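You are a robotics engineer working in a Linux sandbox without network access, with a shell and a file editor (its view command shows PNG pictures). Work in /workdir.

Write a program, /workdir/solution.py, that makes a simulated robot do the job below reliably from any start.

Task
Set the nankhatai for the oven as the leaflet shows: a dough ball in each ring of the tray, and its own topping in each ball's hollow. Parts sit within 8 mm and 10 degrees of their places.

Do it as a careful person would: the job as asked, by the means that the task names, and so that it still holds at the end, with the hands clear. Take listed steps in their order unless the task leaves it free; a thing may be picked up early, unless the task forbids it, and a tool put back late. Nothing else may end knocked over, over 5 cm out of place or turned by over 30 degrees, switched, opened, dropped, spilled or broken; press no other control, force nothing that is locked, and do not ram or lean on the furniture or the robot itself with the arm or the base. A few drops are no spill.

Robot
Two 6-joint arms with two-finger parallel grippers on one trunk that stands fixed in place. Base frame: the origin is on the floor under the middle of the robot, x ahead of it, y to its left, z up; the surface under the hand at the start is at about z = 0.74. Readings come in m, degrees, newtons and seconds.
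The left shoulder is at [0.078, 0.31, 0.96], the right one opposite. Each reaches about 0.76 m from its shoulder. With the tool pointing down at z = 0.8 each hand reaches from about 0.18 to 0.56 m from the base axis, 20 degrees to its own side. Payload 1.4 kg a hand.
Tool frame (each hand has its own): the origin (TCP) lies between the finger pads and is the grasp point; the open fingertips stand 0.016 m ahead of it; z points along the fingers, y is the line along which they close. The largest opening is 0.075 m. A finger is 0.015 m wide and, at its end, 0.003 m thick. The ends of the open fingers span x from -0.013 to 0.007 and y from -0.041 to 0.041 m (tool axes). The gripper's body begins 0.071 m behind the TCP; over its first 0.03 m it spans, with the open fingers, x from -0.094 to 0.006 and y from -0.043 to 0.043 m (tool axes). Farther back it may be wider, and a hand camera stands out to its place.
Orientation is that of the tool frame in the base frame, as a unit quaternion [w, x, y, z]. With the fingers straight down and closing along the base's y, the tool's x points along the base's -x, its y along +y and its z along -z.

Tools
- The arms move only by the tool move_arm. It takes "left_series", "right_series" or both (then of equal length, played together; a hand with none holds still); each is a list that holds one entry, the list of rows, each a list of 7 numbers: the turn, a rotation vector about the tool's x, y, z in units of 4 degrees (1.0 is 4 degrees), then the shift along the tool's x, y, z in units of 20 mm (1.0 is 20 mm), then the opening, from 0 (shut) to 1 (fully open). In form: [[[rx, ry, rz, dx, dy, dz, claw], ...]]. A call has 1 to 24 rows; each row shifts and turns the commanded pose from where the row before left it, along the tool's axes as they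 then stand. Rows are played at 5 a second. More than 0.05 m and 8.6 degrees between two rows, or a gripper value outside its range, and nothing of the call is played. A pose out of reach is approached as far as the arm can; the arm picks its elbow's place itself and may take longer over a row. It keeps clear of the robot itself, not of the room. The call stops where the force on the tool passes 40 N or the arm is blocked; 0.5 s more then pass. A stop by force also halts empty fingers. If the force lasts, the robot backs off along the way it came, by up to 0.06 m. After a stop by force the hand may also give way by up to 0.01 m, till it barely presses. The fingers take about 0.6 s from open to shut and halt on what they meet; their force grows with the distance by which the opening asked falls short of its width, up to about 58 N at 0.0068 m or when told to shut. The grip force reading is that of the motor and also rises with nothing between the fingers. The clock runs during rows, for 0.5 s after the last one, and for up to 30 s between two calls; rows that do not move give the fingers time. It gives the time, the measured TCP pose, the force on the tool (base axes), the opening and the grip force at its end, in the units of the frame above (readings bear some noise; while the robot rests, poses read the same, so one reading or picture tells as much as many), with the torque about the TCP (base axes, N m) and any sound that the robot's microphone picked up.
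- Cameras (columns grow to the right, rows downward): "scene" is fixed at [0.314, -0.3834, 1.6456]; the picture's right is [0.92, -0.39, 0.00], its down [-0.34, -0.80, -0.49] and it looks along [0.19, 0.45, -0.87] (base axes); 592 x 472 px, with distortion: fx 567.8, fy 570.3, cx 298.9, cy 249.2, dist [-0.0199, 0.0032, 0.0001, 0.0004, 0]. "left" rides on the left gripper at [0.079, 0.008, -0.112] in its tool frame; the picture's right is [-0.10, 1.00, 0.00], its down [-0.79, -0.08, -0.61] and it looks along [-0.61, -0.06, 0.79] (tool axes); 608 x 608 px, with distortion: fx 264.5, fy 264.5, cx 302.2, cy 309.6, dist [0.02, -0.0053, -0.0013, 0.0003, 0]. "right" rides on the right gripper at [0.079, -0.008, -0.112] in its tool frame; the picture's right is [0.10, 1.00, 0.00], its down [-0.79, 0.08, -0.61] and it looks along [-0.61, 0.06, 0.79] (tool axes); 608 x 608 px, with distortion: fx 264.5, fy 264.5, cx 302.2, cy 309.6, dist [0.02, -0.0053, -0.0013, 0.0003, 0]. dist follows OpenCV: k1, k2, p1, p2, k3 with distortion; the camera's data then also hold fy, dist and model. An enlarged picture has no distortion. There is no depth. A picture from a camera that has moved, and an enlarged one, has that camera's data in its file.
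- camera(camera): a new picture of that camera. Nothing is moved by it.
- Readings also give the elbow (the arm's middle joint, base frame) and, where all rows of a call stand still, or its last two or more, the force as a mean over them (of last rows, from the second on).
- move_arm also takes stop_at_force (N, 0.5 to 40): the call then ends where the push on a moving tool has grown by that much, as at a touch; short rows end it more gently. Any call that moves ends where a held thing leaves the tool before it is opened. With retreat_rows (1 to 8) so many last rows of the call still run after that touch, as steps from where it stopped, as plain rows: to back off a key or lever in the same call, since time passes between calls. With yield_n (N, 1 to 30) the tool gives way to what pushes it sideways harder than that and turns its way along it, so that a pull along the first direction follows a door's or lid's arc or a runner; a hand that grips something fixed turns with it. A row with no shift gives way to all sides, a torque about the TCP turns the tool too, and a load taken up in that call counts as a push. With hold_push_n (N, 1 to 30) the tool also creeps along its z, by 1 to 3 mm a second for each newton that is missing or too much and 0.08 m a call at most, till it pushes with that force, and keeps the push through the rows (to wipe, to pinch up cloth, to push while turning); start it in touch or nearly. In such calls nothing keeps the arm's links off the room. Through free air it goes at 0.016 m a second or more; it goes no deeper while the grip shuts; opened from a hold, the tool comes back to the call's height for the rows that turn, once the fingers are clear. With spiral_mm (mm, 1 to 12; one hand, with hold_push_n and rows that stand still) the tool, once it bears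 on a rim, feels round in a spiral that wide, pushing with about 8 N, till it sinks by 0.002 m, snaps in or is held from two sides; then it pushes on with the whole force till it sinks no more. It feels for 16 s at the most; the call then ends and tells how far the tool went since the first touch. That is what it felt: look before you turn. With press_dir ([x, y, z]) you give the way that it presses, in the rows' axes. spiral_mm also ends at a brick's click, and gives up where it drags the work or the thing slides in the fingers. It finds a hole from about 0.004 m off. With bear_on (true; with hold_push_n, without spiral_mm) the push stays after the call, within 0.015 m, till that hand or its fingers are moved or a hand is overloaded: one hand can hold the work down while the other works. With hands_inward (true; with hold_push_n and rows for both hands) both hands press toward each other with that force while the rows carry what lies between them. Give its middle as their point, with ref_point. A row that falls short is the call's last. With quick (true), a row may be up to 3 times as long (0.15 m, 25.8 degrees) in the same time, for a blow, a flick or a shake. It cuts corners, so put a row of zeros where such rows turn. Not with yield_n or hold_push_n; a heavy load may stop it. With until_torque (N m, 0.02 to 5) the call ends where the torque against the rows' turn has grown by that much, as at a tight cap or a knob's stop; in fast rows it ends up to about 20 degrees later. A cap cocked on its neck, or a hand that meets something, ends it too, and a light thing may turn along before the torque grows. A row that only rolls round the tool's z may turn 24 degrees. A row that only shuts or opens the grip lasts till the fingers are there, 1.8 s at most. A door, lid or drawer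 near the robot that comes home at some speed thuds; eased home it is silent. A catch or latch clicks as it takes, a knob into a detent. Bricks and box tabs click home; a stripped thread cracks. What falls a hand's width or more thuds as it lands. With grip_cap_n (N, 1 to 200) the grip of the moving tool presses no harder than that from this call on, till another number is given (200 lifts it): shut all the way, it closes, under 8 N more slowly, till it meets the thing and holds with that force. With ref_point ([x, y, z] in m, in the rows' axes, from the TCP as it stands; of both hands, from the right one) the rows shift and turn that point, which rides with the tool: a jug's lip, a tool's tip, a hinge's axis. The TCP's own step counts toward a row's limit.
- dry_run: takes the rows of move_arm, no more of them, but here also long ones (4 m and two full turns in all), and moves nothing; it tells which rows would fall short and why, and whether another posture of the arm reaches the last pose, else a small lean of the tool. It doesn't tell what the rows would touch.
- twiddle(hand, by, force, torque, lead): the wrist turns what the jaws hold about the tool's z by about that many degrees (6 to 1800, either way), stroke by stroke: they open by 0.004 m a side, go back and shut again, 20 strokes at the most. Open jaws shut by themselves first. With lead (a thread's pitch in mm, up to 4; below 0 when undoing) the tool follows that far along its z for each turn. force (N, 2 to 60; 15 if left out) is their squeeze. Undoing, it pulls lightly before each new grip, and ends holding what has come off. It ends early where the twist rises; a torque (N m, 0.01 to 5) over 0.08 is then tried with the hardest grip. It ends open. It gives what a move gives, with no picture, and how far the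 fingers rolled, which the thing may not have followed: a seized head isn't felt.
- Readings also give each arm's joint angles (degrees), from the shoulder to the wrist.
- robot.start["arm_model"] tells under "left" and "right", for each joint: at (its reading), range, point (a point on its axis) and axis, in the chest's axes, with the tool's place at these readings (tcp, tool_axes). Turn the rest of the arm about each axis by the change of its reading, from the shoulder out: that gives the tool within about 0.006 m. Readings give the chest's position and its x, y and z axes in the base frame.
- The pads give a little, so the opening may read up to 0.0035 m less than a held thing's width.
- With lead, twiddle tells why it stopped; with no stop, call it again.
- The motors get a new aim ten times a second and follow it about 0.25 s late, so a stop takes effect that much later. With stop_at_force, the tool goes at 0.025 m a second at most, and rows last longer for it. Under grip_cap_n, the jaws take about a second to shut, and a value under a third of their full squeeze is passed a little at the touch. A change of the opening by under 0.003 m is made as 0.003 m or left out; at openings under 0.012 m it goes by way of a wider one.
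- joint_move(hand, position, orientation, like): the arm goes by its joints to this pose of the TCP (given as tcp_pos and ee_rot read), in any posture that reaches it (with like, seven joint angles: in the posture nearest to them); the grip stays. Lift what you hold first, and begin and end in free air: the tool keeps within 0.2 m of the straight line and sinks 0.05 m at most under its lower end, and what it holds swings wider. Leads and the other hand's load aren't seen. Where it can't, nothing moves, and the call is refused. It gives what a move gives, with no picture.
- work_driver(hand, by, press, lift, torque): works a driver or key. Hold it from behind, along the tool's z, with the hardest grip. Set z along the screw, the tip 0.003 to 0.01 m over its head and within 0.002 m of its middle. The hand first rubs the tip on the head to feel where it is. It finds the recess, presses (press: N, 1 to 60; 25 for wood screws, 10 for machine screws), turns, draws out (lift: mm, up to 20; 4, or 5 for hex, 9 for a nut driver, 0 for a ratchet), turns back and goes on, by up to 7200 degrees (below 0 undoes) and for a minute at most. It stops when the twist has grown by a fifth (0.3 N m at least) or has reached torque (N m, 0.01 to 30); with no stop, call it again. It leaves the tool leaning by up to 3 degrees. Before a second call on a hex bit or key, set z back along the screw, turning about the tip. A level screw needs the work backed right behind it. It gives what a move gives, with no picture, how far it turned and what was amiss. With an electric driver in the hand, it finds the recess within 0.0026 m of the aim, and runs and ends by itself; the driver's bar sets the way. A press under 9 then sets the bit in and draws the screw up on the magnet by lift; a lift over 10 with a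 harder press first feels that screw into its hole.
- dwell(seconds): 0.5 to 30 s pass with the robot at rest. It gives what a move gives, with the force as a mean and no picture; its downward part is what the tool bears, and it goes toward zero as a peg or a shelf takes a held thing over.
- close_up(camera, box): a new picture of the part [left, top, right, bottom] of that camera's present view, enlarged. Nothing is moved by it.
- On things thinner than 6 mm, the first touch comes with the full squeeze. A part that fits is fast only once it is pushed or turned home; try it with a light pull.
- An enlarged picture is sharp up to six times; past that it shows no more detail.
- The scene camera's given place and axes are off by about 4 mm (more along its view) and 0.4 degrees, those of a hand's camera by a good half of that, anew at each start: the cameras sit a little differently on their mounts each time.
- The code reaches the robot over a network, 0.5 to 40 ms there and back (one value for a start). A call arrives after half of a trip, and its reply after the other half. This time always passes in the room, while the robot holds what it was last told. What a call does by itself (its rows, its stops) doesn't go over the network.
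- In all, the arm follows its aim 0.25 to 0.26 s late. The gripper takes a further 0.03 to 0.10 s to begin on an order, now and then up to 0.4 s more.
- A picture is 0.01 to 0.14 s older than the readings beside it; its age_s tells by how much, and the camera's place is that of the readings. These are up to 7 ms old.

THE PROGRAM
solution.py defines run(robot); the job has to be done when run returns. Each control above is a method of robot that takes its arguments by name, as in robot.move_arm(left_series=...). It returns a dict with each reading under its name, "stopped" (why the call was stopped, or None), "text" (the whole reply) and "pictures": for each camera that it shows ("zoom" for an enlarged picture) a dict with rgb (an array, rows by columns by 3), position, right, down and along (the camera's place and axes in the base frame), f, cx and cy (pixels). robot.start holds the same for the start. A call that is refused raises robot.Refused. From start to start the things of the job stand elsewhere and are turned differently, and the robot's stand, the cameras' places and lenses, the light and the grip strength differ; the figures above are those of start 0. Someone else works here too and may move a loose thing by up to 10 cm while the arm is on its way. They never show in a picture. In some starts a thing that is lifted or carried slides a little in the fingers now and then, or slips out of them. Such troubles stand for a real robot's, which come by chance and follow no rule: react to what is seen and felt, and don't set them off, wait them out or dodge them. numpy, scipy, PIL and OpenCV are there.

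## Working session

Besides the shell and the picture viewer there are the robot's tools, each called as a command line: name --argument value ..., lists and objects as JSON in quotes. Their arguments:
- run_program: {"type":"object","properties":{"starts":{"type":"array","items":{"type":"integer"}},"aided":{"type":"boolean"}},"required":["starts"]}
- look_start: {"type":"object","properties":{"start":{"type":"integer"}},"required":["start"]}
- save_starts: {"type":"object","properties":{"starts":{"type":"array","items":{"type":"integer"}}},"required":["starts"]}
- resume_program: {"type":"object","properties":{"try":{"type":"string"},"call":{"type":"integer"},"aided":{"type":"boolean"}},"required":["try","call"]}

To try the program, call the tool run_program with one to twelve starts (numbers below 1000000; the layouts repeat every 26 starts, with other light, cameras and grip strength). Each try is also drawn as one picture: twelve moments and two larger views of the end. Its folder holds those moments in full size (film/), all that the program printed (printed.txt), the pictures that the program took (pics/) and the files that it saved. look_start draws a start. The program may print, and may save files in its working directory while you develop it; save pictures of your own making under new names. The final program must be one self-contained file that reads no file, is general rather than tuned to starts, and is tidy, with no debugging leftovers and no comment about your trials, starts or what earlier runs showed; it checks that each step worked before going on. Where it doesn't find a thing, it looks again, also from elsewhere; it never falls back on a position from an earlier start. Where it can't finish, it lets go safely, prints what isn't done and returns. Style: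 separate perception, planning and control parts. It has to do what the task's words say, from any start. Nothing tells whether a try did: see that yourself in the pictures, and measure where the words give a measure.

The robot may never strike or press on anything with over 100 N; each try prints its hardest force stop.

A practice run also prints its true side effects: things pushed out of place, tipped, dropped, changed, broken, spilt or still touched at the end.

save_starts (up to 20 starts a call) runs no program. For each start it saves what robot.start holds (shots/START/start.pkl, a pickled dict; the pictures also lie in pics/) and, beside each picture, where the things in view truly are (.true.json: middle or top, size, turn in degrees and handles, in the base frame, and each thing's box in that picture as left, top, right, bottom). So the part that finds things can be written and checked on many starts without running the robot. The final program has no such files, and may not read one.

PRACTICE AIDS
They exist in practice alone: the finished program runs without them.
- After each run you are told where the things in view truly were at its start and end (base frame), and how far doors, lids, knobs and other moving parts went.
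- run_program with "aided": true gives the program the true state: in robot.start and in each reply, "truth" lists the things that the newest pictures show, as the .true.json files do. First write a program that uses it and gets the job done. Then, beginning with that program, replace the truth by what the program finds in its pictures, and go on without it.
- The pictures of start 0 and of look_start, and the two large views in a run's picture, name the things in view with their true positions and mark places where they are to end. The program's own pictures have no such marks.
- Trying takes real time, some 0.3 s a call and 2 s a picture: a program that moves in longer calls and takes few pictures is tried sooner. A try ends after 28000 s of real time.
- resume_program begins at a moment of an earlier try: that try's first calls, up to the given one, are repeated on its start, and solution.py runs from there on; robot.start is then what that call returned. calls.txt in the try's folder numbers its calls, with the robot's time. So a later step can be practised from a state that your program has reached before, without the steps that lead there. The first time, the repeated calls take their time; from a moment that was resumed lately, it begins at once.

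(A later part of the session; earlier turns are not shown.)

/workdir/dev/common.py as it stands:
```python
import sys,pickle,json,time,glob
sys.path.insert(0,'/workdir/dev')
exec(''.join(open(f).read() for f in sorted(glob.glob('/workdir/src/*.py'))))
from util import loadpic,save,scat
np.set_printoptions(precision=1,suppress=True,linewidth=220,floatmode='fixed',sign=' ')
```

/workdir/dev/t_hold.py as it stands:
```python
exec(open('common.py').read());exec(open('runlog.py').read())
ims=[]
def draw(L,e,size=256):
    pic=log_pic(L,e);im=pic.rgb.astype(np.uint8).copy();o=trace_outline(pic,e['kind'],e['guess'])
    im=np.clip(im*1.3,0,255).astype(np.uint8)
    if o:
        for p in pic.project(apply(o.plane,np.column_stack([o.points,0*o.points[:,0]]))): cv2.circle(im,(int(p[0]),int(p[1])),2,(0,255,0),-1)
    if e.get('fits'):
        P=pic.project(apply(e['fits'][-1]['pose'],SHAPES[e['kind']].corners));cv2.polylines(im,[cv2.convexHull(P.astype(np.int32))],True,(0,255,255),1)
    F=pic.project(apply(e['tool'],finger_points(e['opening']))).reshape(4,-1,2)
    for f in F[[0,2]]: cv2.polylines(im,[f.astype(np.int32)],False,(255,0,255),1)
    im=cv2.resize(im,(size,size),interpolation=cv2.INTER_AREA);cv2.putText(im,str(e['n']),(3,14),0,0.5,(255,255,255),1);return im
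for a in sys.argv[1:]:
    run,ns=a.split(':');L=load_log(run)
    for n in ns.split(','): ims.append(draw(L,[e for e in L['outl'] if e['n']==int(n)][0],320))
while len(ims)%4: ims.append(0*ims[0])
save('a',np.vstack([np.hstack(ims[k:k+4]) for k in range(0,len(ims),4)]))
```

```bash
cd /workdir && cat dev/exp10.py | cut -c1-220; echo ------; cat dev/exp9.py | cut -c1-200 | head -40; ls runs | head -60 | tr '\n' ' '
```

```text
def call(arm, rows, **k):
    c = TAP.clock; r = arm.robot.move_arm(**{arm.side + '_series': [rows]}, **k); arm._read(r); arm.claw = rows[-1][6]
    if r['stopped']: arm.aim = arm.joints
    return (round(arm.opening * 1000, 1), r[arm.side + '_grip_force'], bool(r['stopped']), round(r['clock'] - c, 1))
def rest(arm, t=0.5):
    r = arm.robot.dwell(seconds=t); arm._read(r); return (round(arm.opening * 1000, 1), r[arm.side + '_grip_force'], bool(r['stopped']), 0)
def row(w, dz=0): return [0, 0, 0, 0, 0, dz, w / 75]
def width(arm, part):
    o = trace_outline(arm.close_up(part.centre, 0.03), part.kind, part.centre)
    if o is None: return 0
    axis = unit((arm.pose[:3, 1] @ o.plane[:3, :3])[:2]); u = np.sort(o.points @ axis)
    return round(1000 * (u[-2] - u[1]), 2)
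V = {'A40': [40], 'B39.2': [39.2], 'C43-40': [43.2, 40], 'D42-39.2': [42.4, 39.2], 'F40.6-37.4': [40.6, 37.4], 'G38.4': [38.4], 'H42-38.4': [41.7, 38.4]}
def goto(s, part):
    w = s.world; models = [a.model for a in s.arms.values()]
    if part not in w.parts: return
    s.inspect(part)
    if not part.exact: return
    mv = plan_move(models, w, part, {}, s.rng)
    if mv is None: return
    arm = s.arm(mv.side); g = mv.grasp; T = w.terrain()
    arm.travel(hover_over(part.pose @ g.holds, T, hand_points(g.openings)), T, g.openings)
    seen = s.remeasure(arm, part)
    if seen is None: return
    arm.settle(seen @ g.holds, 1.2 * MM, 1.2 * MM, 1.2 * MM); return arm, float(g.widths) * 1000
def _run(robot):
    s = Scout(robot); s.prepare(); w = s.world; LOG['grips'] = []; LOG['rigid'] = []
    balls = sorted([p for p in w.parts if p.shape is BALL], key=lambda p: p.centre[0])
    rng = np.random.default_rng(int(robot.start['left_tcp_pos'][0] * 1e5)); names = list(V); rng.shuffle(names)
    for name, part in zip(names, balls):
        g = goto(s, part)
        if not g: continue
        arm = g[0]; out = []; w0 = width(arm, part)
        for k in range(12):
            res = [call(arm, [row(x)]) for x in V[name]] + [rest(arm)]
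            call(arm, [row(50)]); rest(arm); out.append((res, width(arm, part)))
        LOG['grips'].append((name, part.kind, part.centre, w0, out)); dump()
        arm.rise(w.terrain())
    for kind in ('almond', 'cherry'):
        part = min([p for p in w.parts if p.kind == kind and p.score > 0.78 and inside_plate(w.tray, TRAY_SIZE, p.centre) < -0.01 and p.centre[0] > 0.35], key=lambda p: p.centre[0])
        g = goto(s, part)
        if not g: continue
        arm, W = g
        for k in range(24):
            x = rng.choice([0.5, 1, 1.5, 2, 3]) if k < 14 else W
            LOG['rigid'].append((kind, W, x, call(arm, [row(W - x)], grip_cap_n=200 if k < 14 else 5), rest(arm))); call(arm, [row(W + 9)])
        arm.rise(w.terrain())
    s.park()
------
def call(arm, rows, **k):
    r = arm.robot.move_arm(**{arm.side + '_series': [rows]}, **k); arm._read(r); arm.claw = rows[-1][6]
    if r['stopped']: arm.aim = arm.joints
    return (round(arm.opening * 1000, 1), r[arm.side + '_grip_force'], bool(r['stopped']), r['clock'])
def rest(arm, t=0.5):
    r = arm.robot.dwell(seconds=t); arm._read(r); return (round(arm.opening * 1000, 1), r[arm.side + '_grip_force'], bool(r['stopped']), r['clock'])
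def row(w, dz=0): return [0, 0, 0, 0, 0, dz, w / 75]
def cycles(arm, rng, n, tag):
    for k in range(n):
        ask = rng.choice([40, 39.3, 38.6, 37.9]); step = rng.choice([3.3, 6, 12]); moving = rng.random() < 0.4
        pre = [call(arm, [row(50.5)])] if step < 5 else []
        pre.append(call(arm, [row(ask + step)]))
        res = [call(arm, [row(ask, 0.003 * (-1) ** k * moving)]), rest(arm)]
        LOG['grips'].append(dict(tag=tag, k=k, ask=ask, step=step, moving=moving, pre=pre, res=res))
    call(arm, [row(50.5)]); dump()
def _run(robot):
    s = Scout(robot); s.prepare(); w = s.world; models = [a.model for a in s.arms.values()]; LOG['grips'] = []
    balls = sorted([p for p in w.parts if p.shape is BALL], key=lambda p: p.centre[0])[:4]
    rng = np.random.default_rng(int(robot.start['left_tcp_pos'][0] * 1e5))
    cycles(s.arms['right'], rng, 25, 'air')
    for number, part in enumerate(balls):
        if part not in w.parts: continue
        s.inspect(part)
        if not part.exact: continue
        mv = plan_move(models, w, part, {}, s.rng)
        if mv is None: continue
        arm = s.arm(mv.side); g = mv.grasp; T = w.terrain()
        arm.travel(hover_over(part.pose @ g.holds, T, hand_points(g.openings)), T, g.openings)
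        seen = s.remeasure(arm, part)
        if seen is None: continue
        arm.settle(seen @ g.holds, 1.5 * MM, 1.5 * MM, 1.2 * MM)
        cycles(arm, rng, 40, f'{part.kind[:4]}{number}')
        arm.rise(T)
    s.park()
002_start1 004_start2 005_start0 006_start1 006_start10 006_start2 007_start1 007_start18 008_start0 008_start2 008_start22 008_start3 009_start22 009_start8 010_start8 011_start8 012_start1 012_start8 013_start11 013_start17 013_start19 013_start2 013_start21 013_start23 013_start24 013_start7 014_start19 014_start6 015_start18 015_start6 016_start18 016_start6 017_start11 017_start18 017_start2 017_start23 017_start6 017_start7 018_start30 018_start32 018_start34 018_start36 018_start38 018_start41 019_start27 019_start29 019_start31 019_start35 019_start39 020_start40 020_start42 020_start43 020_start46 020_start48 021_start1 021_start18 021_start2 021_start6 022_start6 023_start0 
```

```bash
cd /workdir/dev && cat > t_tmp.py <<'EOF'
import pickle,glob
for f in sorted(glob.glob('../runs/020_*/log.pkl')):
    L=pickle.load(open(f,'rb'))
    for kind in ('cherry',):
        R=[r for r in L.get('rigid',[]) if r[0]==kind]
        if R: print(f[8:19],kind,'W%.1f'%R[0][1],' '.join('%.1f>%.1f/%.1f%s%s'%(r[1]-r[2],r[4][0],r[4][1],'S'*r[3][2],'' if r[3][3]<1.3 else '(%.1fs)'%r[3][3]) for r in R[:19]))
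EOF
python t_tmp.py; cd ..; grep -h "opening 1[67]" runs/023_*/trace.txt runs/021_*/trace.txt | awk '{print $4, $6, $9, $11}' | sort | awk '{printf "%s>%s/%sN(%s) ", $1,$2,$4,$3}'
```

```text
020_start40 cherry W17.8 15.8>16.8/4.1 15.8>16.5/4.2 16.8>17.1/2.4S 14.8>16.2/6.5 14.8>14.8/0.1S(1.5s) 16.3>15.9/0.1 15.8>15.9/0.2 16.3>15.9/0.1 17.3>16.8/0.1 16.8>16.8/0.1 16.8>16.8/0.0 15.8>15.9/0.1 15.8>15.9/0.0 17.3>16.8/0.1 0.0>8.4/30.6(1.8s) 0.0>7.5/33.5(2.4s) 0.0>8.4/18.4(2.1s) 0.0>8.4/8.6(1.9s) 0.0>7.8/31.9(2.0s)
020_start42 cherry W17.8 16.8>17.0/1.5 15.8>15.6/9.6S 16.8>16.8/1.7 16.8>17.0/1.4 15.8>15.6/9.2S(1.6s) 17.3>17.8/0.0 15.8>16.3/4.0 14.8>15.8/7.9 16.3>15.8/8.3 17.3>17.8/0.1 15.8>16.3/3.5 16.8>16.8/2.2 16.8>17.0/1.4 15.8>16.1/0.1S 0.0>12.0/3.9(1.7s) 0.0>11.8/5.0(1.7s) 0.0>11.8/5.1(1.7s) 0.0>9.4/28.0(1.5s) 0.0>9.6/5.2(2.5s)
020_start43 cherry W18.0 16.0>16.3/4.7 15.0>15.7/10.3 17.5>17.8/1.0(5.6s) 17.0>17.1/1.8 16.5>16.6/3.1 17.0>17.0/2.0 17.5>17.3/0.6 15.0>15.7/10.3 17.0>17.0/2.7 16.0>15.7/9.4S 15.0>16.0/6.9 17.0>17.3/1.4 17.0>17.4/1.4(5.6s) 16.5>17.0/2.6 0.0>15.8/8.6(1.6s) 0.0>16.0/6.4(1.5s) 0.0>15.8/8.1(1.5s) 0.0>15.8/8.0(1.6s) 0.0>16.0/6.5(1.5s)
020_start46 cherry W18.0 17.5>17.7/0.0 15.0>16.1/7.4 16.0>16.1/0.1S 17.5>17.0/0.1 16.0>16.1/0.0 16.0>16.1/0.1 17.5>17.0/0.0 17.5>17.0/0.0 17.5>17.0/0.1 16.0>16.1/0.1 17.5>17.0/0.2 17.0>17.0/0.0 17.0>17.0/0.2 17.0>17.0/0.1 0.0>12.1/6.3(1.7s) 0.0>11.8/5.9(1.8s) 0.0>11.8/5.3(1.7s) 0.0>11.8/5.3(1.7s) 0.0>11.8/5.1(1.7s)
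020_start48 cherry W17.8 14.8>15.2/0.1 16.3>16.3/0.1 16.3>16.3/0.0 17.3>17.2/0.1 15.8>16.3/0.2 17.3>17.2/0.1 16.3>16.3/0.1 16.3>16.3/0.1 17.3>17.2/0.1 15.8>16.3/0.1 16.3>16.3/0.0 17.3>17.2/0.0 17.3>17.2/0.1 16.8>17.2/0.1 0.0>0.0/6.7(2.1s) 0.0>0.0/0.1(1.9s) 0.0>0.0/10.2(2.2s) 0.0>0.0/0.0(1.9s) 0.0>0.0/10.1(2.2s)
16.4>15.8/0.1N(0.9s) 16.4>15.8/7.9N(1.0s) 16.4>16.0/0.1N(0.9s) 16.4>16.2/0.2N(0.9s) 16.4>16.2/0.1N(1.0s) 16.4>16.2/0.3N(1.0s) 16.4>16.6/0.0N(1.0s) 16.4>16.6/3.4N(1.0s) 16.6>15.5/6.7N(1.1s) 16.6>15.8/7.0N(1.1s) 16.6>15.8/7.7N(1.1s) 16.6>15.8/8.1N(1.1s) 16.6>16.5/0.0N(1.0s) 16.6>16.8/0.1N(0.9s) 16.6>16.9/0.1N(0.9s) 16.6>17.0/0.0N(0.9s) 16.8>16.0/7.9N(1.2s) 16.8>16.1/6.8N(1.1s) 16.8>16.2/7.5N(1.1s) 16.8>16.2/7.6N(1.1s) 16.8>16.5/0.0N(1.1s) 16.8>16.6/0.1N(1.6s) 16.8>16.6/0.0N(1.7s) 16.8>16.8/0.3N(1.1s) 16.8>17.2/1.7N(0.9s) 16.8>17.2/1.8N(0.9s) 16.8>17.2/1.2N(1.0s) 16.8>17.2/1.5N(1.0s) 16.8>17.2/2.2N(1.0s) 16.8>17.2/1.1N(5.5s) 16.8>17.2/1.5N(5.5s) 16.8>17.2/1.6N(5.5s) 17.0>17.0/0.8N(0.9s) 17.0>17.0/1.0N(0.9s) 17.0>17.0/2.5N(0.9s) 17.0>17.0/1.6N(1.0s) 17.0>17.2/0.1N(0.9s) 17.0>17.2/1.1N(0.9s) 17.0>17.2/1.1N(0.9s) 17.0>17.2/1.6N(1.0s) 17.0>17.3/1.2N(0.9s) 17.0>17.3/1.6N(0.9s) 17.0>17.3/1.6N(0.9s) 17.0>17.3/1.2N(1.0s) 17.0>17.3/1.5N(1.0s) 
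```

```bash
cd /workdir/dev && python t_hold.py 023_start7:613,639,662,681,509,705 023_start3:650,682
```

```text
(no output)
```

View /workdir/viz/a.png

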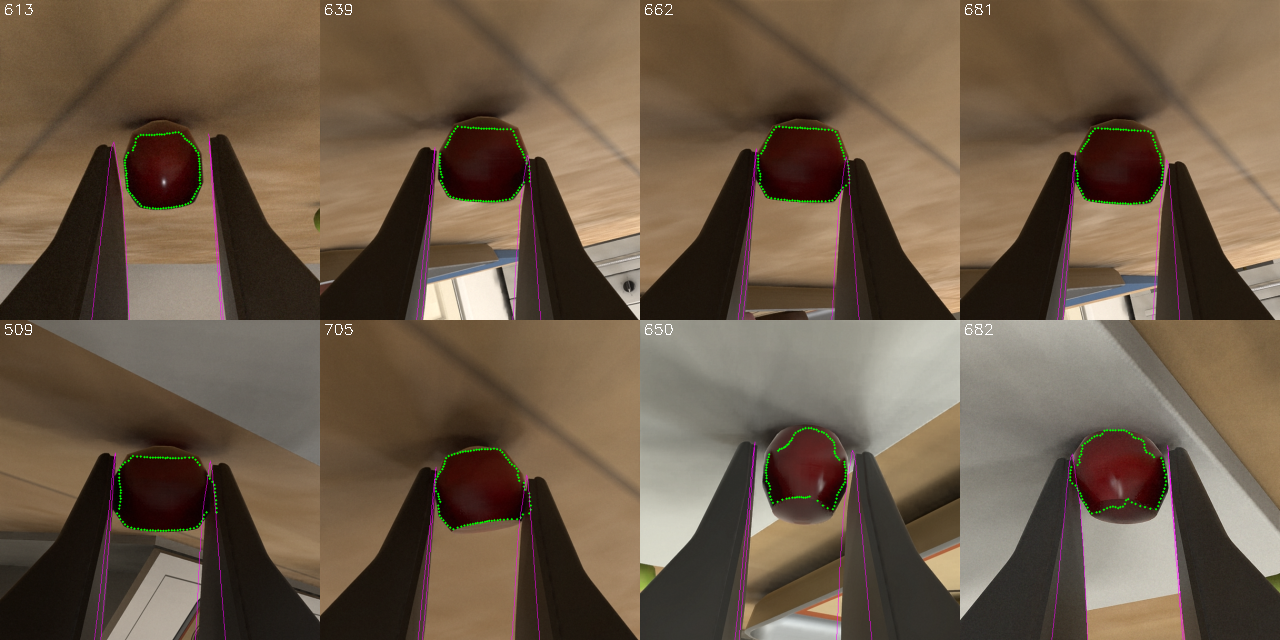

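```bash
cd /workdir/dev && cat > t_tmp.py <<'EOF'
import pickle,glob,collections,numpy as np
G=[]
for f in sorted(glob.glob('../runs/01[89]_*/log.pkl')):
    L=pickle.load(open(f,'rb'))
    for g in L.get('grips',[]):
        if isinstance(g,dict) and 'res' in g: g['run']=f[8:19];G.append(g)
print(len(G),set(g['run'] for g in G));print(G[0])
air=[g for g in G if g['tag']=='air']
for key in ('step','moving'):
    for v in sorted(set(g[key] for g in air)):
        d=np.array([g['res'][-1][0]-g['ask'] for g in air if g[key]==v]);print('air',key,v,len(d),np.round(np.percentile(d,[0,5,25,50,75,95,100]),1))
T=collections.defaultdict(list)
for g in G:
    if g['tag']!='air' and g['k']<40:
        dur=g['res'][0][3]-g['pre'][-1][3];T[(float(g['step']),bool(g['moving']))].append((g['res'][-1][0]-g['ask'],g['res'][-1][1],g['res'][0][2],dur,g['ask']))
for k in sorted(T):
    a=np.array(T[k],float);print(k,len(a),'under',(a[:,0]<-0.7).sum(),'F>5',(a[:,1]>5).sum(),'stops',a[:,2].sum(),'dur',np.round(np.percentile(a[:,3],[5,50,90,99]),1))
EOF
python t_tmp.py; cat t_grips5.py | cut -c1-250; python t_grips5.py 2>&1 | tail -12 | cut -c1-200
```

```text
925 {'019_start27', '019_start35', '019_start29', '019_start39', '019_start31'}
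{'tag': 'air', 'k': 0, 'ask': np.float64(37.9), 'step': np.float64(6.0), 'moving': True, 'pre': [(44.0, 0.1, False, 159.7)], 'res': [(38.1, 0.0, False, 160.7), (38.1, 0.1, False, 161.7)], 'run': '019_start27'}
air step 3.3 45 [-0.5 -0.4 -0.2  0.   0.2  0.3  0.5]
air step 6.0 37 [-0.5 -0.4 -0.1  0.1  0.2  0.4  0.5]
air step 12.0 43 [-0.5 -0.5 -0.3  0.   0.2  0.4  0.5]
air moving False 72 [-0.5 -0.4 -0.2  0.   0.2  0.4  0.5]
air moving True 53 [-0.5 -0.4 -0.2  0.   0.2  0.3  0.4]
(3.3, False) 183 under 14 F>5 1 stops 18.0 dur [0.7 1.2 1.3 1.4]
(3.3, True) 100 under 12 F>5 1 stops 14.0 dur [0.7 1.2 1.3 1.5]
(6.0, False) 160 under 7 F>5 0 stops 19.0 dur [0.7 0.9 1.5 5.6]
(6.0, True) 107 under 15 F>5 1 stops 14.0 dur [0.7 0.9 1.6 5.6]
(12.0, False) 141 under 11 F>5 1 stops 9.0 dur [0.7 0.9 1.7 5.6]
(12.0, True) 109 under 12 F>5 1 stops 8.0 dur [0.7 0.9 1.4 5.5]
import pickle,glob,numpy as np,collections
for d in sorted(glob.glob('/workdir/runs/020_start*')):
    L=pickle.load(open(d+'/log.pkl','rb'))
    print(d)
    for kind in ('almond','cherry'):
        R=[r for r in L['rigid'] if r[0]==kind]
        if not R: continue
        print('  ',kind,'W %.1f'%R[0][1])
        print('     pos ',' '.join('[%.1f] %.1f/%.0f%s>%.1f/%.0f'%(r[1]-r[2],r[3][0],r[3][1],'*' if r[3][2] else '',r[4][0],r[4][1]) for r in R[:14]))
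        print('     cap5',' '.join('%.1f/%.0f%s>%.1f/%.0f'%(r[3][0],r[3][1],'*' if r[3][2] else '',r[4][0],r[4][1]) for r in R[14:]))
     pos  [10.8] 12.7/14>12.7/14 [11.8] 13.0/10>13.0/10 [11.8] 13.0/10>13.0/11 [11.8] 13.0/10>13.0/10 [11.8] 13.0/10>13.0/10 [10.8] 12.7/15>12.7/14 [12.8] 13.3/3>13.3/3 [13.3] 13.6/1>13.6/1 [12.8] 13.
     cap5 13.0/5>13.0/6 13.0/6>13.0/6 13.0/5>13.0/6 13.0/5>13.0/6 13.0/9>13.0/8 12.7/24>13.0/6 12.7/24>13.0/5 13.0/6>13.0/6 13.0/7>13.0/7 12.7/24>13.0/6
   cherry W 18.0
     pos  [17.5] 17.7/0>17.7/0 [15.0] 16.1/7>16.1/7 [16.0] 12.4/10*>16.1/0 [17.5] 17.0/0>17.0/0 [16.0] 16.1/0>16.1/0 [16.0] 16.1/0>16.1/0 [17.5] 17.0/0>17.0/0 [17.5] 17.0/0>17.0/0 [17.5] 17.0/0>17.0/0
     cap5 12.1/6>12.1/6 11.2/26>11.8/6 11.8/6>11.8/5 11.8/5>11.8/5 11.8/5>11.8/5 11.8/5>12.1/5 11.8/5>11.8/6 10.9/28>11.5/6 11.5/5>11.5/6 10.9/7>10.9/7
/workdir/runs/020_start48
   almond W 23.4
     pos  [21.4] 22.4/8>22.4/7 [21.4] 22.2/4>22.2/4 [21.4] 22.5/8>22.5/7 [21.4] 22.6/6>22.6/6 [20.4] 22.4/10>22.4/11 [21.4] 22.4/5>22.4/6 [22.9] 22.4/10>22.4/10 [20.4] 20.4/0>20.4/0 [21.9] 22.4/0>22.4
     cap5 11.8/5>11.8/6 11.7/7>11.7/7 11.7/7>11.7/7 11.7/7>11.7/8 12.2/3>12.2/3 12.0/9>12.0/9 11.8/6>11.8/6 11.8/7>11.8/7 12.3/4>12.3/4 12.2/6>12.2/6
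   cherry W 17.8
     pos  [14.8] 15.2/0>15.2/0 [16.3] 16.3/0>16.3/0 [16.3] 16.3/0>16.3/0 [17.3] 17.2/0>17.2/0 [15.8] 16.3/0>16.3/0 [17.3] 17.2/0>17.2/0 [16.3] 16.3/0>16.3/0 [16.3] 16.3/0>16.3/0 [17.3] 17.2/0>17.2/0 [
     cap5 0.0/7>0.0/7 0.0/0>0.0/0 0.0/10>0.0/10 0.0/0>0.0/0 0.0/10>0.0/10 0.0/10>0.0/10 0.0/10>0.0/11 0.0/10>0.0/10 0.0/11>0.0/11 0.0/11>0.0/11
```

```bash
cd /workdir/dev && cat > t_tmp.py <<'EOF'
import pickle,glob,collections,numpy as np
for f in sorted(glob.glob('../runs/019_*/log.pkl')):
    G=pickle.load(open(f,'rb'))['grips'];print(f[8:19])
    A=collections.defaultdict(list)
    for g in G:
        if g['tag']=='air': A[float(g['ask'])].append(g['res'][-1][0]);A[round(float(g['ask']+g['step']),1)].append(g['pre'][-1][0])
    print('  air',' '.join('%.1f>%s'%(k,'/'.join('%.1f'%x for x in sorted(set(v)))) for k,v in sorted(A.items())))
    B=collections.defaultdict(list)
    for g in G:
        if g['tag']!='air': B[round(float(g['ask']+g['step']),1)].append(g['pre'][-1][0])
    print('  pre',' '.join('%.1f>%s'%(k,'/'.join('%.1f'%x for x in sorted(set(v)))) for k,v in sorted(B.items()) if k>43))
    for ask in (37.9,38.6,39.3,40):
        R=[g for g in G if g['tag']!='air' and g['ask']==ask];kick=[g['res'][-1][0]-ask<-0.7 or g['res'][0][2] for g in R]
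        c=collections.Counter((g['res'][-1][0],'F' if g['res'][-1][1]>0.3 else '-') for g,k in zip(R,kick) if not k)
        print('  ',ask,'kicks %d/%d'%(sum(kick),len(R)),' '.join('%.1f%s:%d'%(*k,n) for k,n in sorted(c.items())))
EOF
python t_tmp.py
```

```text
019_start27
  air 37.9>38.1 38.6>38.9 39.3>38.9 40.0>40.0 41.2>40.9 41.9>42.0 42.6>42.9 43.3>42.9 43.9>44.0 45.3>45.1 46.0>46.0 49.9>49.9 50.6>51.0 52.0>51.9
  pre 43.3>42.9/43.1/43.3/43.6/43.8 43.9>43.6/43.8/44.0/44.2/44.4 44.6>44.0/44.2/44.4/44.7/44.9/45.1 45.3>44.9/45.1/45.3/45.5/45.8 46.0>45.5/45.8/46.0/46.2/46.4 49.9>49.7/49.9/50.2/50.4 50.6>50.2/50.4/50.6/50.8/51.0 51.3>51.0/51.3/51.5/51.7 52.0>51.5/51.7/51.9/52.1/52.4
   37.9 kicks 14/38 37.6F:3 37.8F:2 38.1-:2 38.1F:2 38.3-:13 38.5-:1 38.5F:1
   38.6 kicks 13/41 38.1-:2 38.3-:5 38.3F:2 38.5-:5 38.5F:6 38.7F:2 38.9-:1 38.9F:1 39.2-:1 39.2F:1 39.4-:1 39.6-:1
   39.3 kicks 3/46 38.9-:1 38.9F:2 39.2-:13 39.2F:3 39.4-:9 39.4F:2 39.6-:5 39.6F:3 39.8-:1 40.0-:2 40.3-:1 40.5-:1
   40 kicks 0/35 39.6-:6 39.6F:1 39.8-:3 39.8F:3 40.0-:7 40.3-:9 40.5-:6
019_start29
  air 37.9>38.1 38.6>38.8 39.3>38.8 40.0>39.9 41.2>40.9 41.9>42.0 42.6>43.0 43.3>43.0 44.6>45.1 45.3>45.1 46.0>45.8 49.9>50.0 50.6>51.1 51.3>51.1 52.0>52.2
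  pre 43.3>42.7/43.0/43.4/43.7 43.9>43.7/44.1 44.6>44.4/44.8/45.1 45.3>44.8/45.1/45.5/45.8 46.0>45.5/45.8/46.2 49.9>49.7/50.0/50.4 50.6>50.8/51.1 51.3>50.8/51.1/51.4/51.8 52.0>51.4/51.8/52.2/52.5
   37.9 kicks 6/33 37.8-:1 37.8F:3 38.1-:13 38.1F:9 38.5-:1
   38.6 kicks 13/42 38.1F:1 38.5-:4 38.8-:15 38.8F:6 39.2-:3
   39.3 kicks 8/32 38.8-:5 38.8F:2 39.2-:7 39.2F:3 39.5-:7
   40 kicks 0/53 39.5-:7 39.5F:3 39.9-:16 39.9F:5 40.3-:12 40.3F:7 40.9-:2 40.9F:1
019_start31
  air 37.9>38.1 38.6>39.0 39.3>39.0 40.0>39.9 41.2>41.1 42.6>42.9 43.3>42.9 43.9>44.1 44.6>45.0 46.0>45.9 49.9>50.1 50.6>51.0 51.3>51.0 52.0>51.9
  pre 43.3>42.9/43.2/43.5/43.8 43.9>43.5/43.8/44.1/44.4 44.6>44.4/44.7/45.0 45.3>44.7/45.0/45.3/45.6/45.9 46.0>45.6/45.9/46.2/46.5 49.9>49.5/49.8/50.1/50.4 50.6>50.4/50.7/51.0 51.3>50.7/51.0/51.3/51.6 52.0>51.6/52.2/52.5
   37.9 kicks 4/31 37.2F:1 37.5-:4 37.5F:4 37.8-:1 37.8F:3 38.1-:6 38.1F:1 38.4-:7
   38.6 kicks 5/42 38.4-:8 38.4F:4 38.7-:11 38.7F:5 39.0-:8 39.6-:1
   39.3 kicks 1/42 38.7-:2 39.0-:9 39.0F:2 39.3-:5 39.6-:15 39.6F:4 39.9-:4
   40 kicks 0/45 39.6-:19 39.6F:1 39.9-:4 39.9F:2 40.2-:16 40.5-:3
019_start35
  air 37.9>38.0 38.6>39.1 39.3>39.1 40.0>40.0 41.9>41.9 42.6>43.0 43.3>43.0 43.9>43.9 44.6>45.0 45.3>45.0 46.0>46.1 49.9>50.0 50.6>50.9 51.3>50.9 52.0>52.0
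  pre 43.3>42.8/43.0/43.2/43.4/43.6/43.7 43.9>43.4/43.6/43.7/43.9/44.3 44.6>44.3/44.5/44.6/44.8/45.0/45.2 45.3>44.8/45.0/45.2/45.4/45.5/45.7 46.0>45.5/45.7/45.9/46.1/46.3/46.4 49.9>49.7/49.9/50.0/50.2 50.6>50.2/50.6/50.8/50.9/51.1 51.3>50.8/50.9/51.3/51.5/51.7 52.0>51.5/51.7/52.2
   37.9 kicks 22/37 37.3F:1 37.6F:4 37.8-:1 37.8F:3 38.0F:2 38.2-:1 38.2F:2 38.9-:1
   38.6 kicks 15/43 38.2F:1 38.3-:4 38.3F:3 38.5-:4 38.5F:5 38.7-:5 38.9-:4 39.1-:2
   39.3 kicks 5/38 38.9-:2 39.1-:3 39.1F:7 39.2-:3 39.2F:4 39.4-:6 39.4F:1 39.6-:5 39.6F:1 39.8-:1
   40 kicks 0/42 39.4-:4 39.6-:4 39.6F:1 39.8-:8 39.8F:3 40.0-:4 40.0F:3 40.1-:5 40.1F:1 40.3-:5 40.3F:1 40.9-:1 41.0-:2
019_start39
  air 37.9>37.9 38.6>38.9 39.3>38.9 40.0>40.1 41.2>41.0 41.9>42.0 42.6>43.0 43.3>43.0 43.9>43.9 44.6>45.1 45.3>45.1 46.0>46.1 50.6>50.9 51.3>50.9 52.0>52.1
  pre 43.3>42.7/43.0/43.2/43.4/43.7 43.9>43.7/43.9/44.2/44.4 44.6>44.2/44.4/44.6/44.9/45.1 45.3>44.9/45.1/45.4/45.6/45.8 46.0>45.8/46.1/46.3 49.9>49.4/49.7/49.9/50.2/50.4 50.6>50.2/50.4/50.6/50.9 51.3>50.9/51.1/51.4/51.6 52.0>51.6/51.8/52.1/52.3
   37.9 kicks 10/51 37.2F:1 37.7-:1 37.7F:2 37.9-:6 37.9F:6 38.2-:10 38.4-:6 38.6-:1 38.9-:3 38.9F:1 39.1-:2 39.1F:2
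   38.6 kicks 3/28 38.2-:4 38.2F:1 38.4-:3 38.4F:2 38.6-:1 38.6F:1 38.9-:5 38.9F:3 39.1-:2 39.1F:3
   39.3 kicks 1/42 38.9-:6 38.9F:1 39.1-:12 39.1F:7 39.4-:8 39.4F:3 39.6-:3 39.8-:1
   40 kicks 0/39 39.6-:4 39.8-:10 40.1-:9 40.1F:1 40.3-:14 40.3F:1
```

```bash
cd /workdir && for s in 6 18 1 2 0 3 7 11; do awk '/PLAN/{k=$4} /slip stop/{st=$1} (k=="almond"||k=="pistachio") && /opening/ {if (prev=="settle" && !open) {printf "%s>%s/%s%s%s ", $4,$6,$NF,($1==st?"S":""),($9+0>1.4?"("$9")":""); open=1}} /PLAN/{open=0} {prev=$3}' runs/023_start$s/trace.txt; echo; done; echo; for s in 6 18 1 2 0 3 7 11; do grep "opening 3[78]" runs/023_start$s/trace.txt | awk '{printf "%s>%s/%s ", $4,$6,$NF}'; echo; done; grep -c "slip stop" runs/023_*/trace.txt | tr '\n' ' '
```

```text
12.3>12.1/47.2 12.3>13.3/3.9 21.9>22.6/4.1 12.3>13.3/3.9 21.9>22.6/3.2 48.4>48.4/0.0 10.0>10.1/5.7 10.0>9.7/2.5(1.7s) 48.4>48.4/0.0 18.7>18.3/0.1 8.5>9.0/0.0 18.7>19.1/0.0(5.6s) 18.7>18.3/0.1 8.5>9.4/7.6 8.5>9.4/0.0(1.7s) 8.5>8.6/0.3(1.7s) 18.7>17.9/8.6 18.7>19.1/3.8 
12.3>13.1/4.1 30.4>30.8/0.1 12.3>13.1/4.6 30.4>30.6/0.0 18.7>19.1/3.7 10.0>10.6/2.4 18.7>19.1/3.9 18.7>18.4/8.6 18.7>17.9/7.8 18.7>18.9/0.5 18.5>18.9/0.0 18.5>18.6/0.2(1.5s) 9.8>10.1/3.7 
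12.3>13.2/5.0 30.4>30.8/0.0 21.9>21.9/0.0 21.9>22.7/5.0 
21.9>21.6/53.9 12.3>12.8/3.9 30.4>30.7/0.3 21.9>22.7/5.4 10.0>10.1/4.9 10.0>10.5/2.7 10.0>9.0/22.7(1.7s) 10.0>10.3/2.9 
30.4>30.2/0.1 7.4>8.1/28.7 21.9>22.4/5.4 12.3>13.0/5.5 21.9>21.9/0.1 12.3>12.4/12.9 48.4>48.3/0.0 12.3>13.2/5.6 21.9>21.6/53.9 18.7>18.9/4.2 10.0>10.5/4.2 10.0>10.0/5.0 10.0>10.0/2.7(1.7s) 
20.8>21.2/0.1 30.4>30.2/0.1 12.3>13.0/6.2 21.9>22.7/5.7 12.3>13.0/4.8 30.4>30.6/0.1(2.1s) 
12.3>13.2/4.5 21.9>22.4/5.3 12.3>13.2/4.6 48.4>48.2/0.2(1.6s) 18.7>19.1/3.5 10.0>10.6/3.0 10.0>10.6/3.5(1.7s) 10.0>10.6/2.8 18.7>18.8/2.0 18.5>19.1/3.6 9.8>10.2/5.9 9.8>10.2/4.2 
20.8>21.2/0.1 12.3>13.0/5.4 20.8>21.0/0.1 30.4>30.7/0.0 10.0>10.3/2.5(1.6s) 10.0>10.1/2.6 10.0>9.2/20.9(1.6s) 9.8>9.2/22.6(1.7s) 27.2>27.1/0.0 38.3>37.2/1.2 9.8>10.5/3.9 9.8>10.1/5.9 18.5>18.9/0.1 18.5>18.9/0.0 18.5>19.1/3.2 9.8>10.1/3.8 18.5>18.3/0.1 18.5>18.9/0.1 

38.5>38.2/1.0 38.5>38.2/0.6 38.5>38.2/1.2 38.5>38.2/0.2 38.5>38.2/0.5 38.5>38.2/1.3 38.5>38.2/0.9 38.5>38.2/1.0 38.5>38.2/1.4 38.5>38.2/0.0 38.5>38.2/0.7 38.3>38.2/0.8 38.3>38.2/1.1 38.3>38.2/1.0 38.1>38.2/0.7 38.2>37.8/0.1 
38.5>38.2/1.0 38.5>38.2/0.6 38.5>38.2/1.1 38.5>38.2/0.3 38.5>38.2/1.2 38.5>38.2/1.4 38.5>38.2/0.4 38.5>38.2/1.4 38.5>38.2/0.5 38.5>38.2/1.1 38.5>38.2/0.7 38.2>37.7/0.2 38.2>37.7/0.1 
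38.5>38.1/1.2 38.5>38.1/1.3 38.5>38.1/1.0 38.5>38.1/1.4 38.5>38.1/1.2 38.5>38.1/0.7 38.5>38.1/1.2 38.5>38.1/1.3 38.5>38.1/1.3 
38.5>38.2/1.0 38.5>38.2/1.2 38.5>38.2/1.2 38.5>38.0/1.2 38.5>38.2/1.4 38.5>38.0/0.6 38.5>38.0/0.6 38.5>38.0/0.6 38.5>38.0/0.5 
38.5>38.1/1.2 38.5>38.1/0.9 38.5>38.1/0.9 38.5>38.1/1.3 38.5>38.1/0.9 38.5>38.1/1.1 38.5>38.1/0.2 38.5>38.1/1.0 38.5>38.1/1.1 38.5>38.1/0.6 38.5>38.1/1.1 
38.5>38.2/0.8 38.5>38.2/0.9 38.5>38.2/0.6 38.5>38.2/1.0 38.5>38.2/1.3 38.5>38.2/0.8 38.5>38.2/1.4 38.5>38.2/1.2 38.5>38.2/1.1 38.5>38.2/1.6 38.5>38.2/1.3 
38.5>38.3/0.9 38.3>38.3/1.5 38.3>38.3/0.7 38.3>38.3/0.4 38.5>38.3/0.7 38.5>38.3/0.8 38.3>38.3/1.2 38.3>38.3/1.4 38.5>38.3/1.3 38.5>38.3/1.6 38.5>38.3/1.1 38.3>38.3/0.3 
38.5>38.2/1.3 38.5>38.2/1.0 38.5>38.2/1.2 38.5>38.2/0.2 38.5>38.0/0.6 38.5>38.2/1.1 38.5>38.0/0.4 38.5>38.0/0.6 38.5>38.2/0.9 38.3>37.2/1.2 38.2>38.0/0.2 38.2>38.0/0.0 38.3>38.0/1.2 
runs/023_start0/trace.txt:9 runs/023_start1/trace.txt:8 runs/023_start11/trace.txt:10 runs/023_start18/trace.txt:10 runs/023_start2/trace.txt:9 runs/023_start3/trace.txt:14 runs/023_start6/trace.txt:15 runs/023_start7/trace.txt:10 
```

```bash
cd /workdir; wc -l src/*.py; cat src/g_control.py
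```

```text
   120 src/a_base.py
    70 src/b_shapes.py
   121 src/c_model.py
   180 src/d_percept.py
   253 src/d_percept2.py
   136 src/d_percept3.py
   173 src/e_world.py
   137 src/f_plan.py
   261 src/f_plan2.py
   158 src/g_control.py
   407 src/h_job.py
  2016 total


# ======================================================================================
# Control
# ======================================================================================

ROW_TURN, ROW_SHIFT, MOST_ROWS = 4 * DEG, 20 * MM, 24
JOINT_FRICTION = DEG * np.array([0.2, 0.7, 0.35, 0.25, 0.28, 0.22])     # by how much a sliding joint trails its aim
LAST_STRETCH = DEG * np.array([0, 1.5, -1.6, 0.95, 0, 0])       # a short way down on which no lifting joint sticks
SLIP = "left the tool"      # in the reason for a stop when a held thing seems to slip; on soft things it may be untrue


class Arm:
    """Moves one arm so that its fingers really get where they are sent, and works its camera."""

    def __init__(self, robot, side):
        self.robot, self.side = robot, side
        self.model = ArmModel(side)
        self.play = np.zeros(6)             # which side of its gear play each joint lies on
        self.way = np.zeros(6)              # which way each joint was last driven
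        self.droop = np.zeros(6)            # reading less aim, apart from friction
        self.claw = 1.0
        self.load = NO_LOAD
        self.cast = None
        self.joints = None
        self._lens = Picture(robot.start["pictures"][side])
        self._read(robot.start)
        self.aim = self.joints

    @property
    def pose(self):
        return self.model.tool_pose(self.joints, self.play)

    @property
    def camera_pose(self):
        return self.model.camera_pose(self.joints, self.play)

    def picture(self):
        return Picture(self.robot.camera(camera=self.side)["pictures"][self.side], self.camera_pose, self.cast)

    def view(self):
        return TableView(self.picture(), self.model.mount, self.opening, self.load)

    def outline(self, kind, centre):
        """The outline of a part that shows near this place in an enlarged picture, or None."""
        self._lens.pose = self.camera_pose
        pixels = self._lens.project(centre + (SHAPES[kind].radius + 10 * MM) * np.vstack([np.eye(3), -np.eye(3)]))
        middle, size = self._lens.project(centre), self._lens.rgb.shape[0]
        half = np.clip(abs(pixels - middle).max(), size / 12, size / 2)
        middle = np.clip(middle, half, size - half)
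        reply = self.robot.close_up(camera=self.side, box=[int(edge) for edge in np.r_[middle - half, middle + half]])
        return trace_outline(Picture(reply["pictures"]["zoom"], self.camera_pose, self.cast), kind, centre)

    def set_opening(self, opening):
        """Sets the fingers in one stroke, since small corrections come as a hard squeeze."""
        self.claw = float(np.clip(opening / OPEN, 0, 1))
        for _ in range(3):
            self._send([self.aim])
            if abs(self.opening - opening) < 3 * MM:
                break

    def travel(self, goal, terrain, opening=None):
        """Goes to a pose over everything on the table, and changes the opening on the way. Whether it got there."""
        points = hand_points(self.opening, self.load)
        if opening is not None:
            self.claw = float(min(opening / OPEN, 1))
            points = np.vstack([points, finger_points(opening)])
        return self._follow(lambda detour: plan_travel(self.model, self.pose, goal, terrain, points, detour))

    def rise(self, terrain):
        """Goes straight up until the hand is free to travel."""
        goal = hover_over(self.pose, terrain, hand_points(self.opening, self.load))
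        return self._follow(lambda _: plan_glide(self.model, self.pose, goal, self.play), still=0)

    def settle(self, goal, sideways, above, below):
        """Brings the fingertips down to a pose, again and again until they are within slowly widening bounds."""
        target = apply(goal, FINGERTIP)
        for slack in np.linspace(1, 2, 8):
            joints = self.model.joints_for(goal, self.play)
            if abs(joints[0] - self.joints[0]) < 0.3 * DEG:     # the wrist makes small steps sideways better
                joints[0] = self.joints[0]
            tips = apply(self.model.tool_pose(joints + 1e-4 * np.eye(6) * [0, 1, 1, 1, 1, 0], self.play), FINGERTIP)
            slopes = (tips - tips[0]).T / 1e-4
            steer = np.linalg.pinv(slopes, 0.01)
            joints = joints + steer @ (target - tips[0])
            stretch = LAST_STRETCH - steer @ (slopes @ LAST_STRETCH + 6 * MM * UP)
            path = plan_glide(self.model, self.pose, self.model.tool_pose(joints - stretch, self.play), self.play)
            stop = self._drive([*path[:-1], joints - stretch, joints - stretch, joints - stretch / 2, joints])
            if stop and (len(self.load) or SLIP not in stop):
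                return False
            miss = (apply(self.pose, FINGERTIP) - target) / slack
            if length(miss[:2]) < sideways and -below < miss[2] < above:
                return True
        return False

    def _follow(self, plan, still=2):
        """Drives along a planned way in free air; plans again after a slip, and once with a detour after another stop."""
        detour = False
        for _ in range(12):
            stop = self._drive(plan(detour), still)
            if not stop:
                return True
            if SLIP not in stop:
                print(f"the {self.side} arm was stopped: {stop}")
                if detour:
                    break
                detour = True
        return False

    def _drive(self, path, still=2):
        """Drives the joint readings along a path, aiming ahead of each by its friction. Gives the reason for a stop."""
        before, aim, aims = self.joints, self.aim, []
        driven = np.zeros(6, bool)
        for joints in path:
            moving = abs(joints - before) > 0.06 * DEG
            self.way = np.where(moving, np.sign(joints - before), self.way)
            aim = np.where(moving, joints - self.droop + JOINT_FRICTION * self.way, aim)
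            before, driven = np.where(moving, joints, before), driven | moving
            aims.append(aim)
        stop = self._send(aims + [aim] * still)
        if still and not stop:
            self.droop = self.droop + 0.35 * driven * (self.joints - before)
        return stop

    def _send(self, aims):
        """Plays the rows that take the commanded pose through those of these joint aims. Gives the reason for a stop."""
        rows, poses = [], [self.model.forward(self.aim)]
        for goal in self.model.forward(np.array(aims)):
            extent = difference(poses[-1], goal)
            parts = int(max(length(extent[:3]) / 0.045, length(extent[3:]) / (8 * DEG))) + 1
            for _ in range(parts):
                shift, twist = (extent / parts).reshape(2, 3) @ poses[-1][:3, :3]
                rows.append([*map(float, twist / ROW_TURN), *map(float, shift / ROW_SHIFT), self.claw])
                poses.append(nudged(poses[-1], extent / parts))
        for first in range(0, len(rows), MOST_ROWS):
            series = rows[first:first + MOST_ROWS]
            reply = self.robot.move_arm(**{self.side + "_series": [series]})
            self._read(reply)
            if reply["stopped"]:
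                self.aim = self.joints
                return reply["stopped"]
            if abs(self.model.backward(poses[first + len(series)]) + self.droop - self.joints).max() > 4 * DEG:
                self.aim = self.joints - self.droop + JOINT_FRICTION * self.way
                return "it fell short of its aim"
        self.aim = aims[-1]
        return None

    def _read(self, reply):
        """Takes in a reply; the tool's pose refines the coarsely rounded joint angles."""
        joints = DEG * np.array(reply[self.side + "_joint angles"], float)[[0, 1, 3, 4, 5, 6]]
        w, *xyz = reply[self.side + "_ee_rot"]
        read = frame(Rotation.from_quat([*xyz, w]).as_matrix(), reply[self.side + "_tcp_pos"])
        pose, weights = self.model.forward(joints), np.array([5, 5, 5, 0.8, 0.8, 0.8])
        slopes = (difference(pose, self.model.forward(joints + 1e-4 * np.eye(6))) * weights).T / 1e-4
        joints = joints + np.linalg.solve(slopes.T @ slopes + np.eye(6), slopes.T @ (difference(pose, read) * weights))
        if self.joints is not None:
            self.play = np.clip(self.play + (joints - self.joints) / GEAR_PLAY, -1, 1)
        self.joints, self.opening, self.grip_force = joints, reply[self.side + "_grip_width"], reply[self.side + "_grip_force"]
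```

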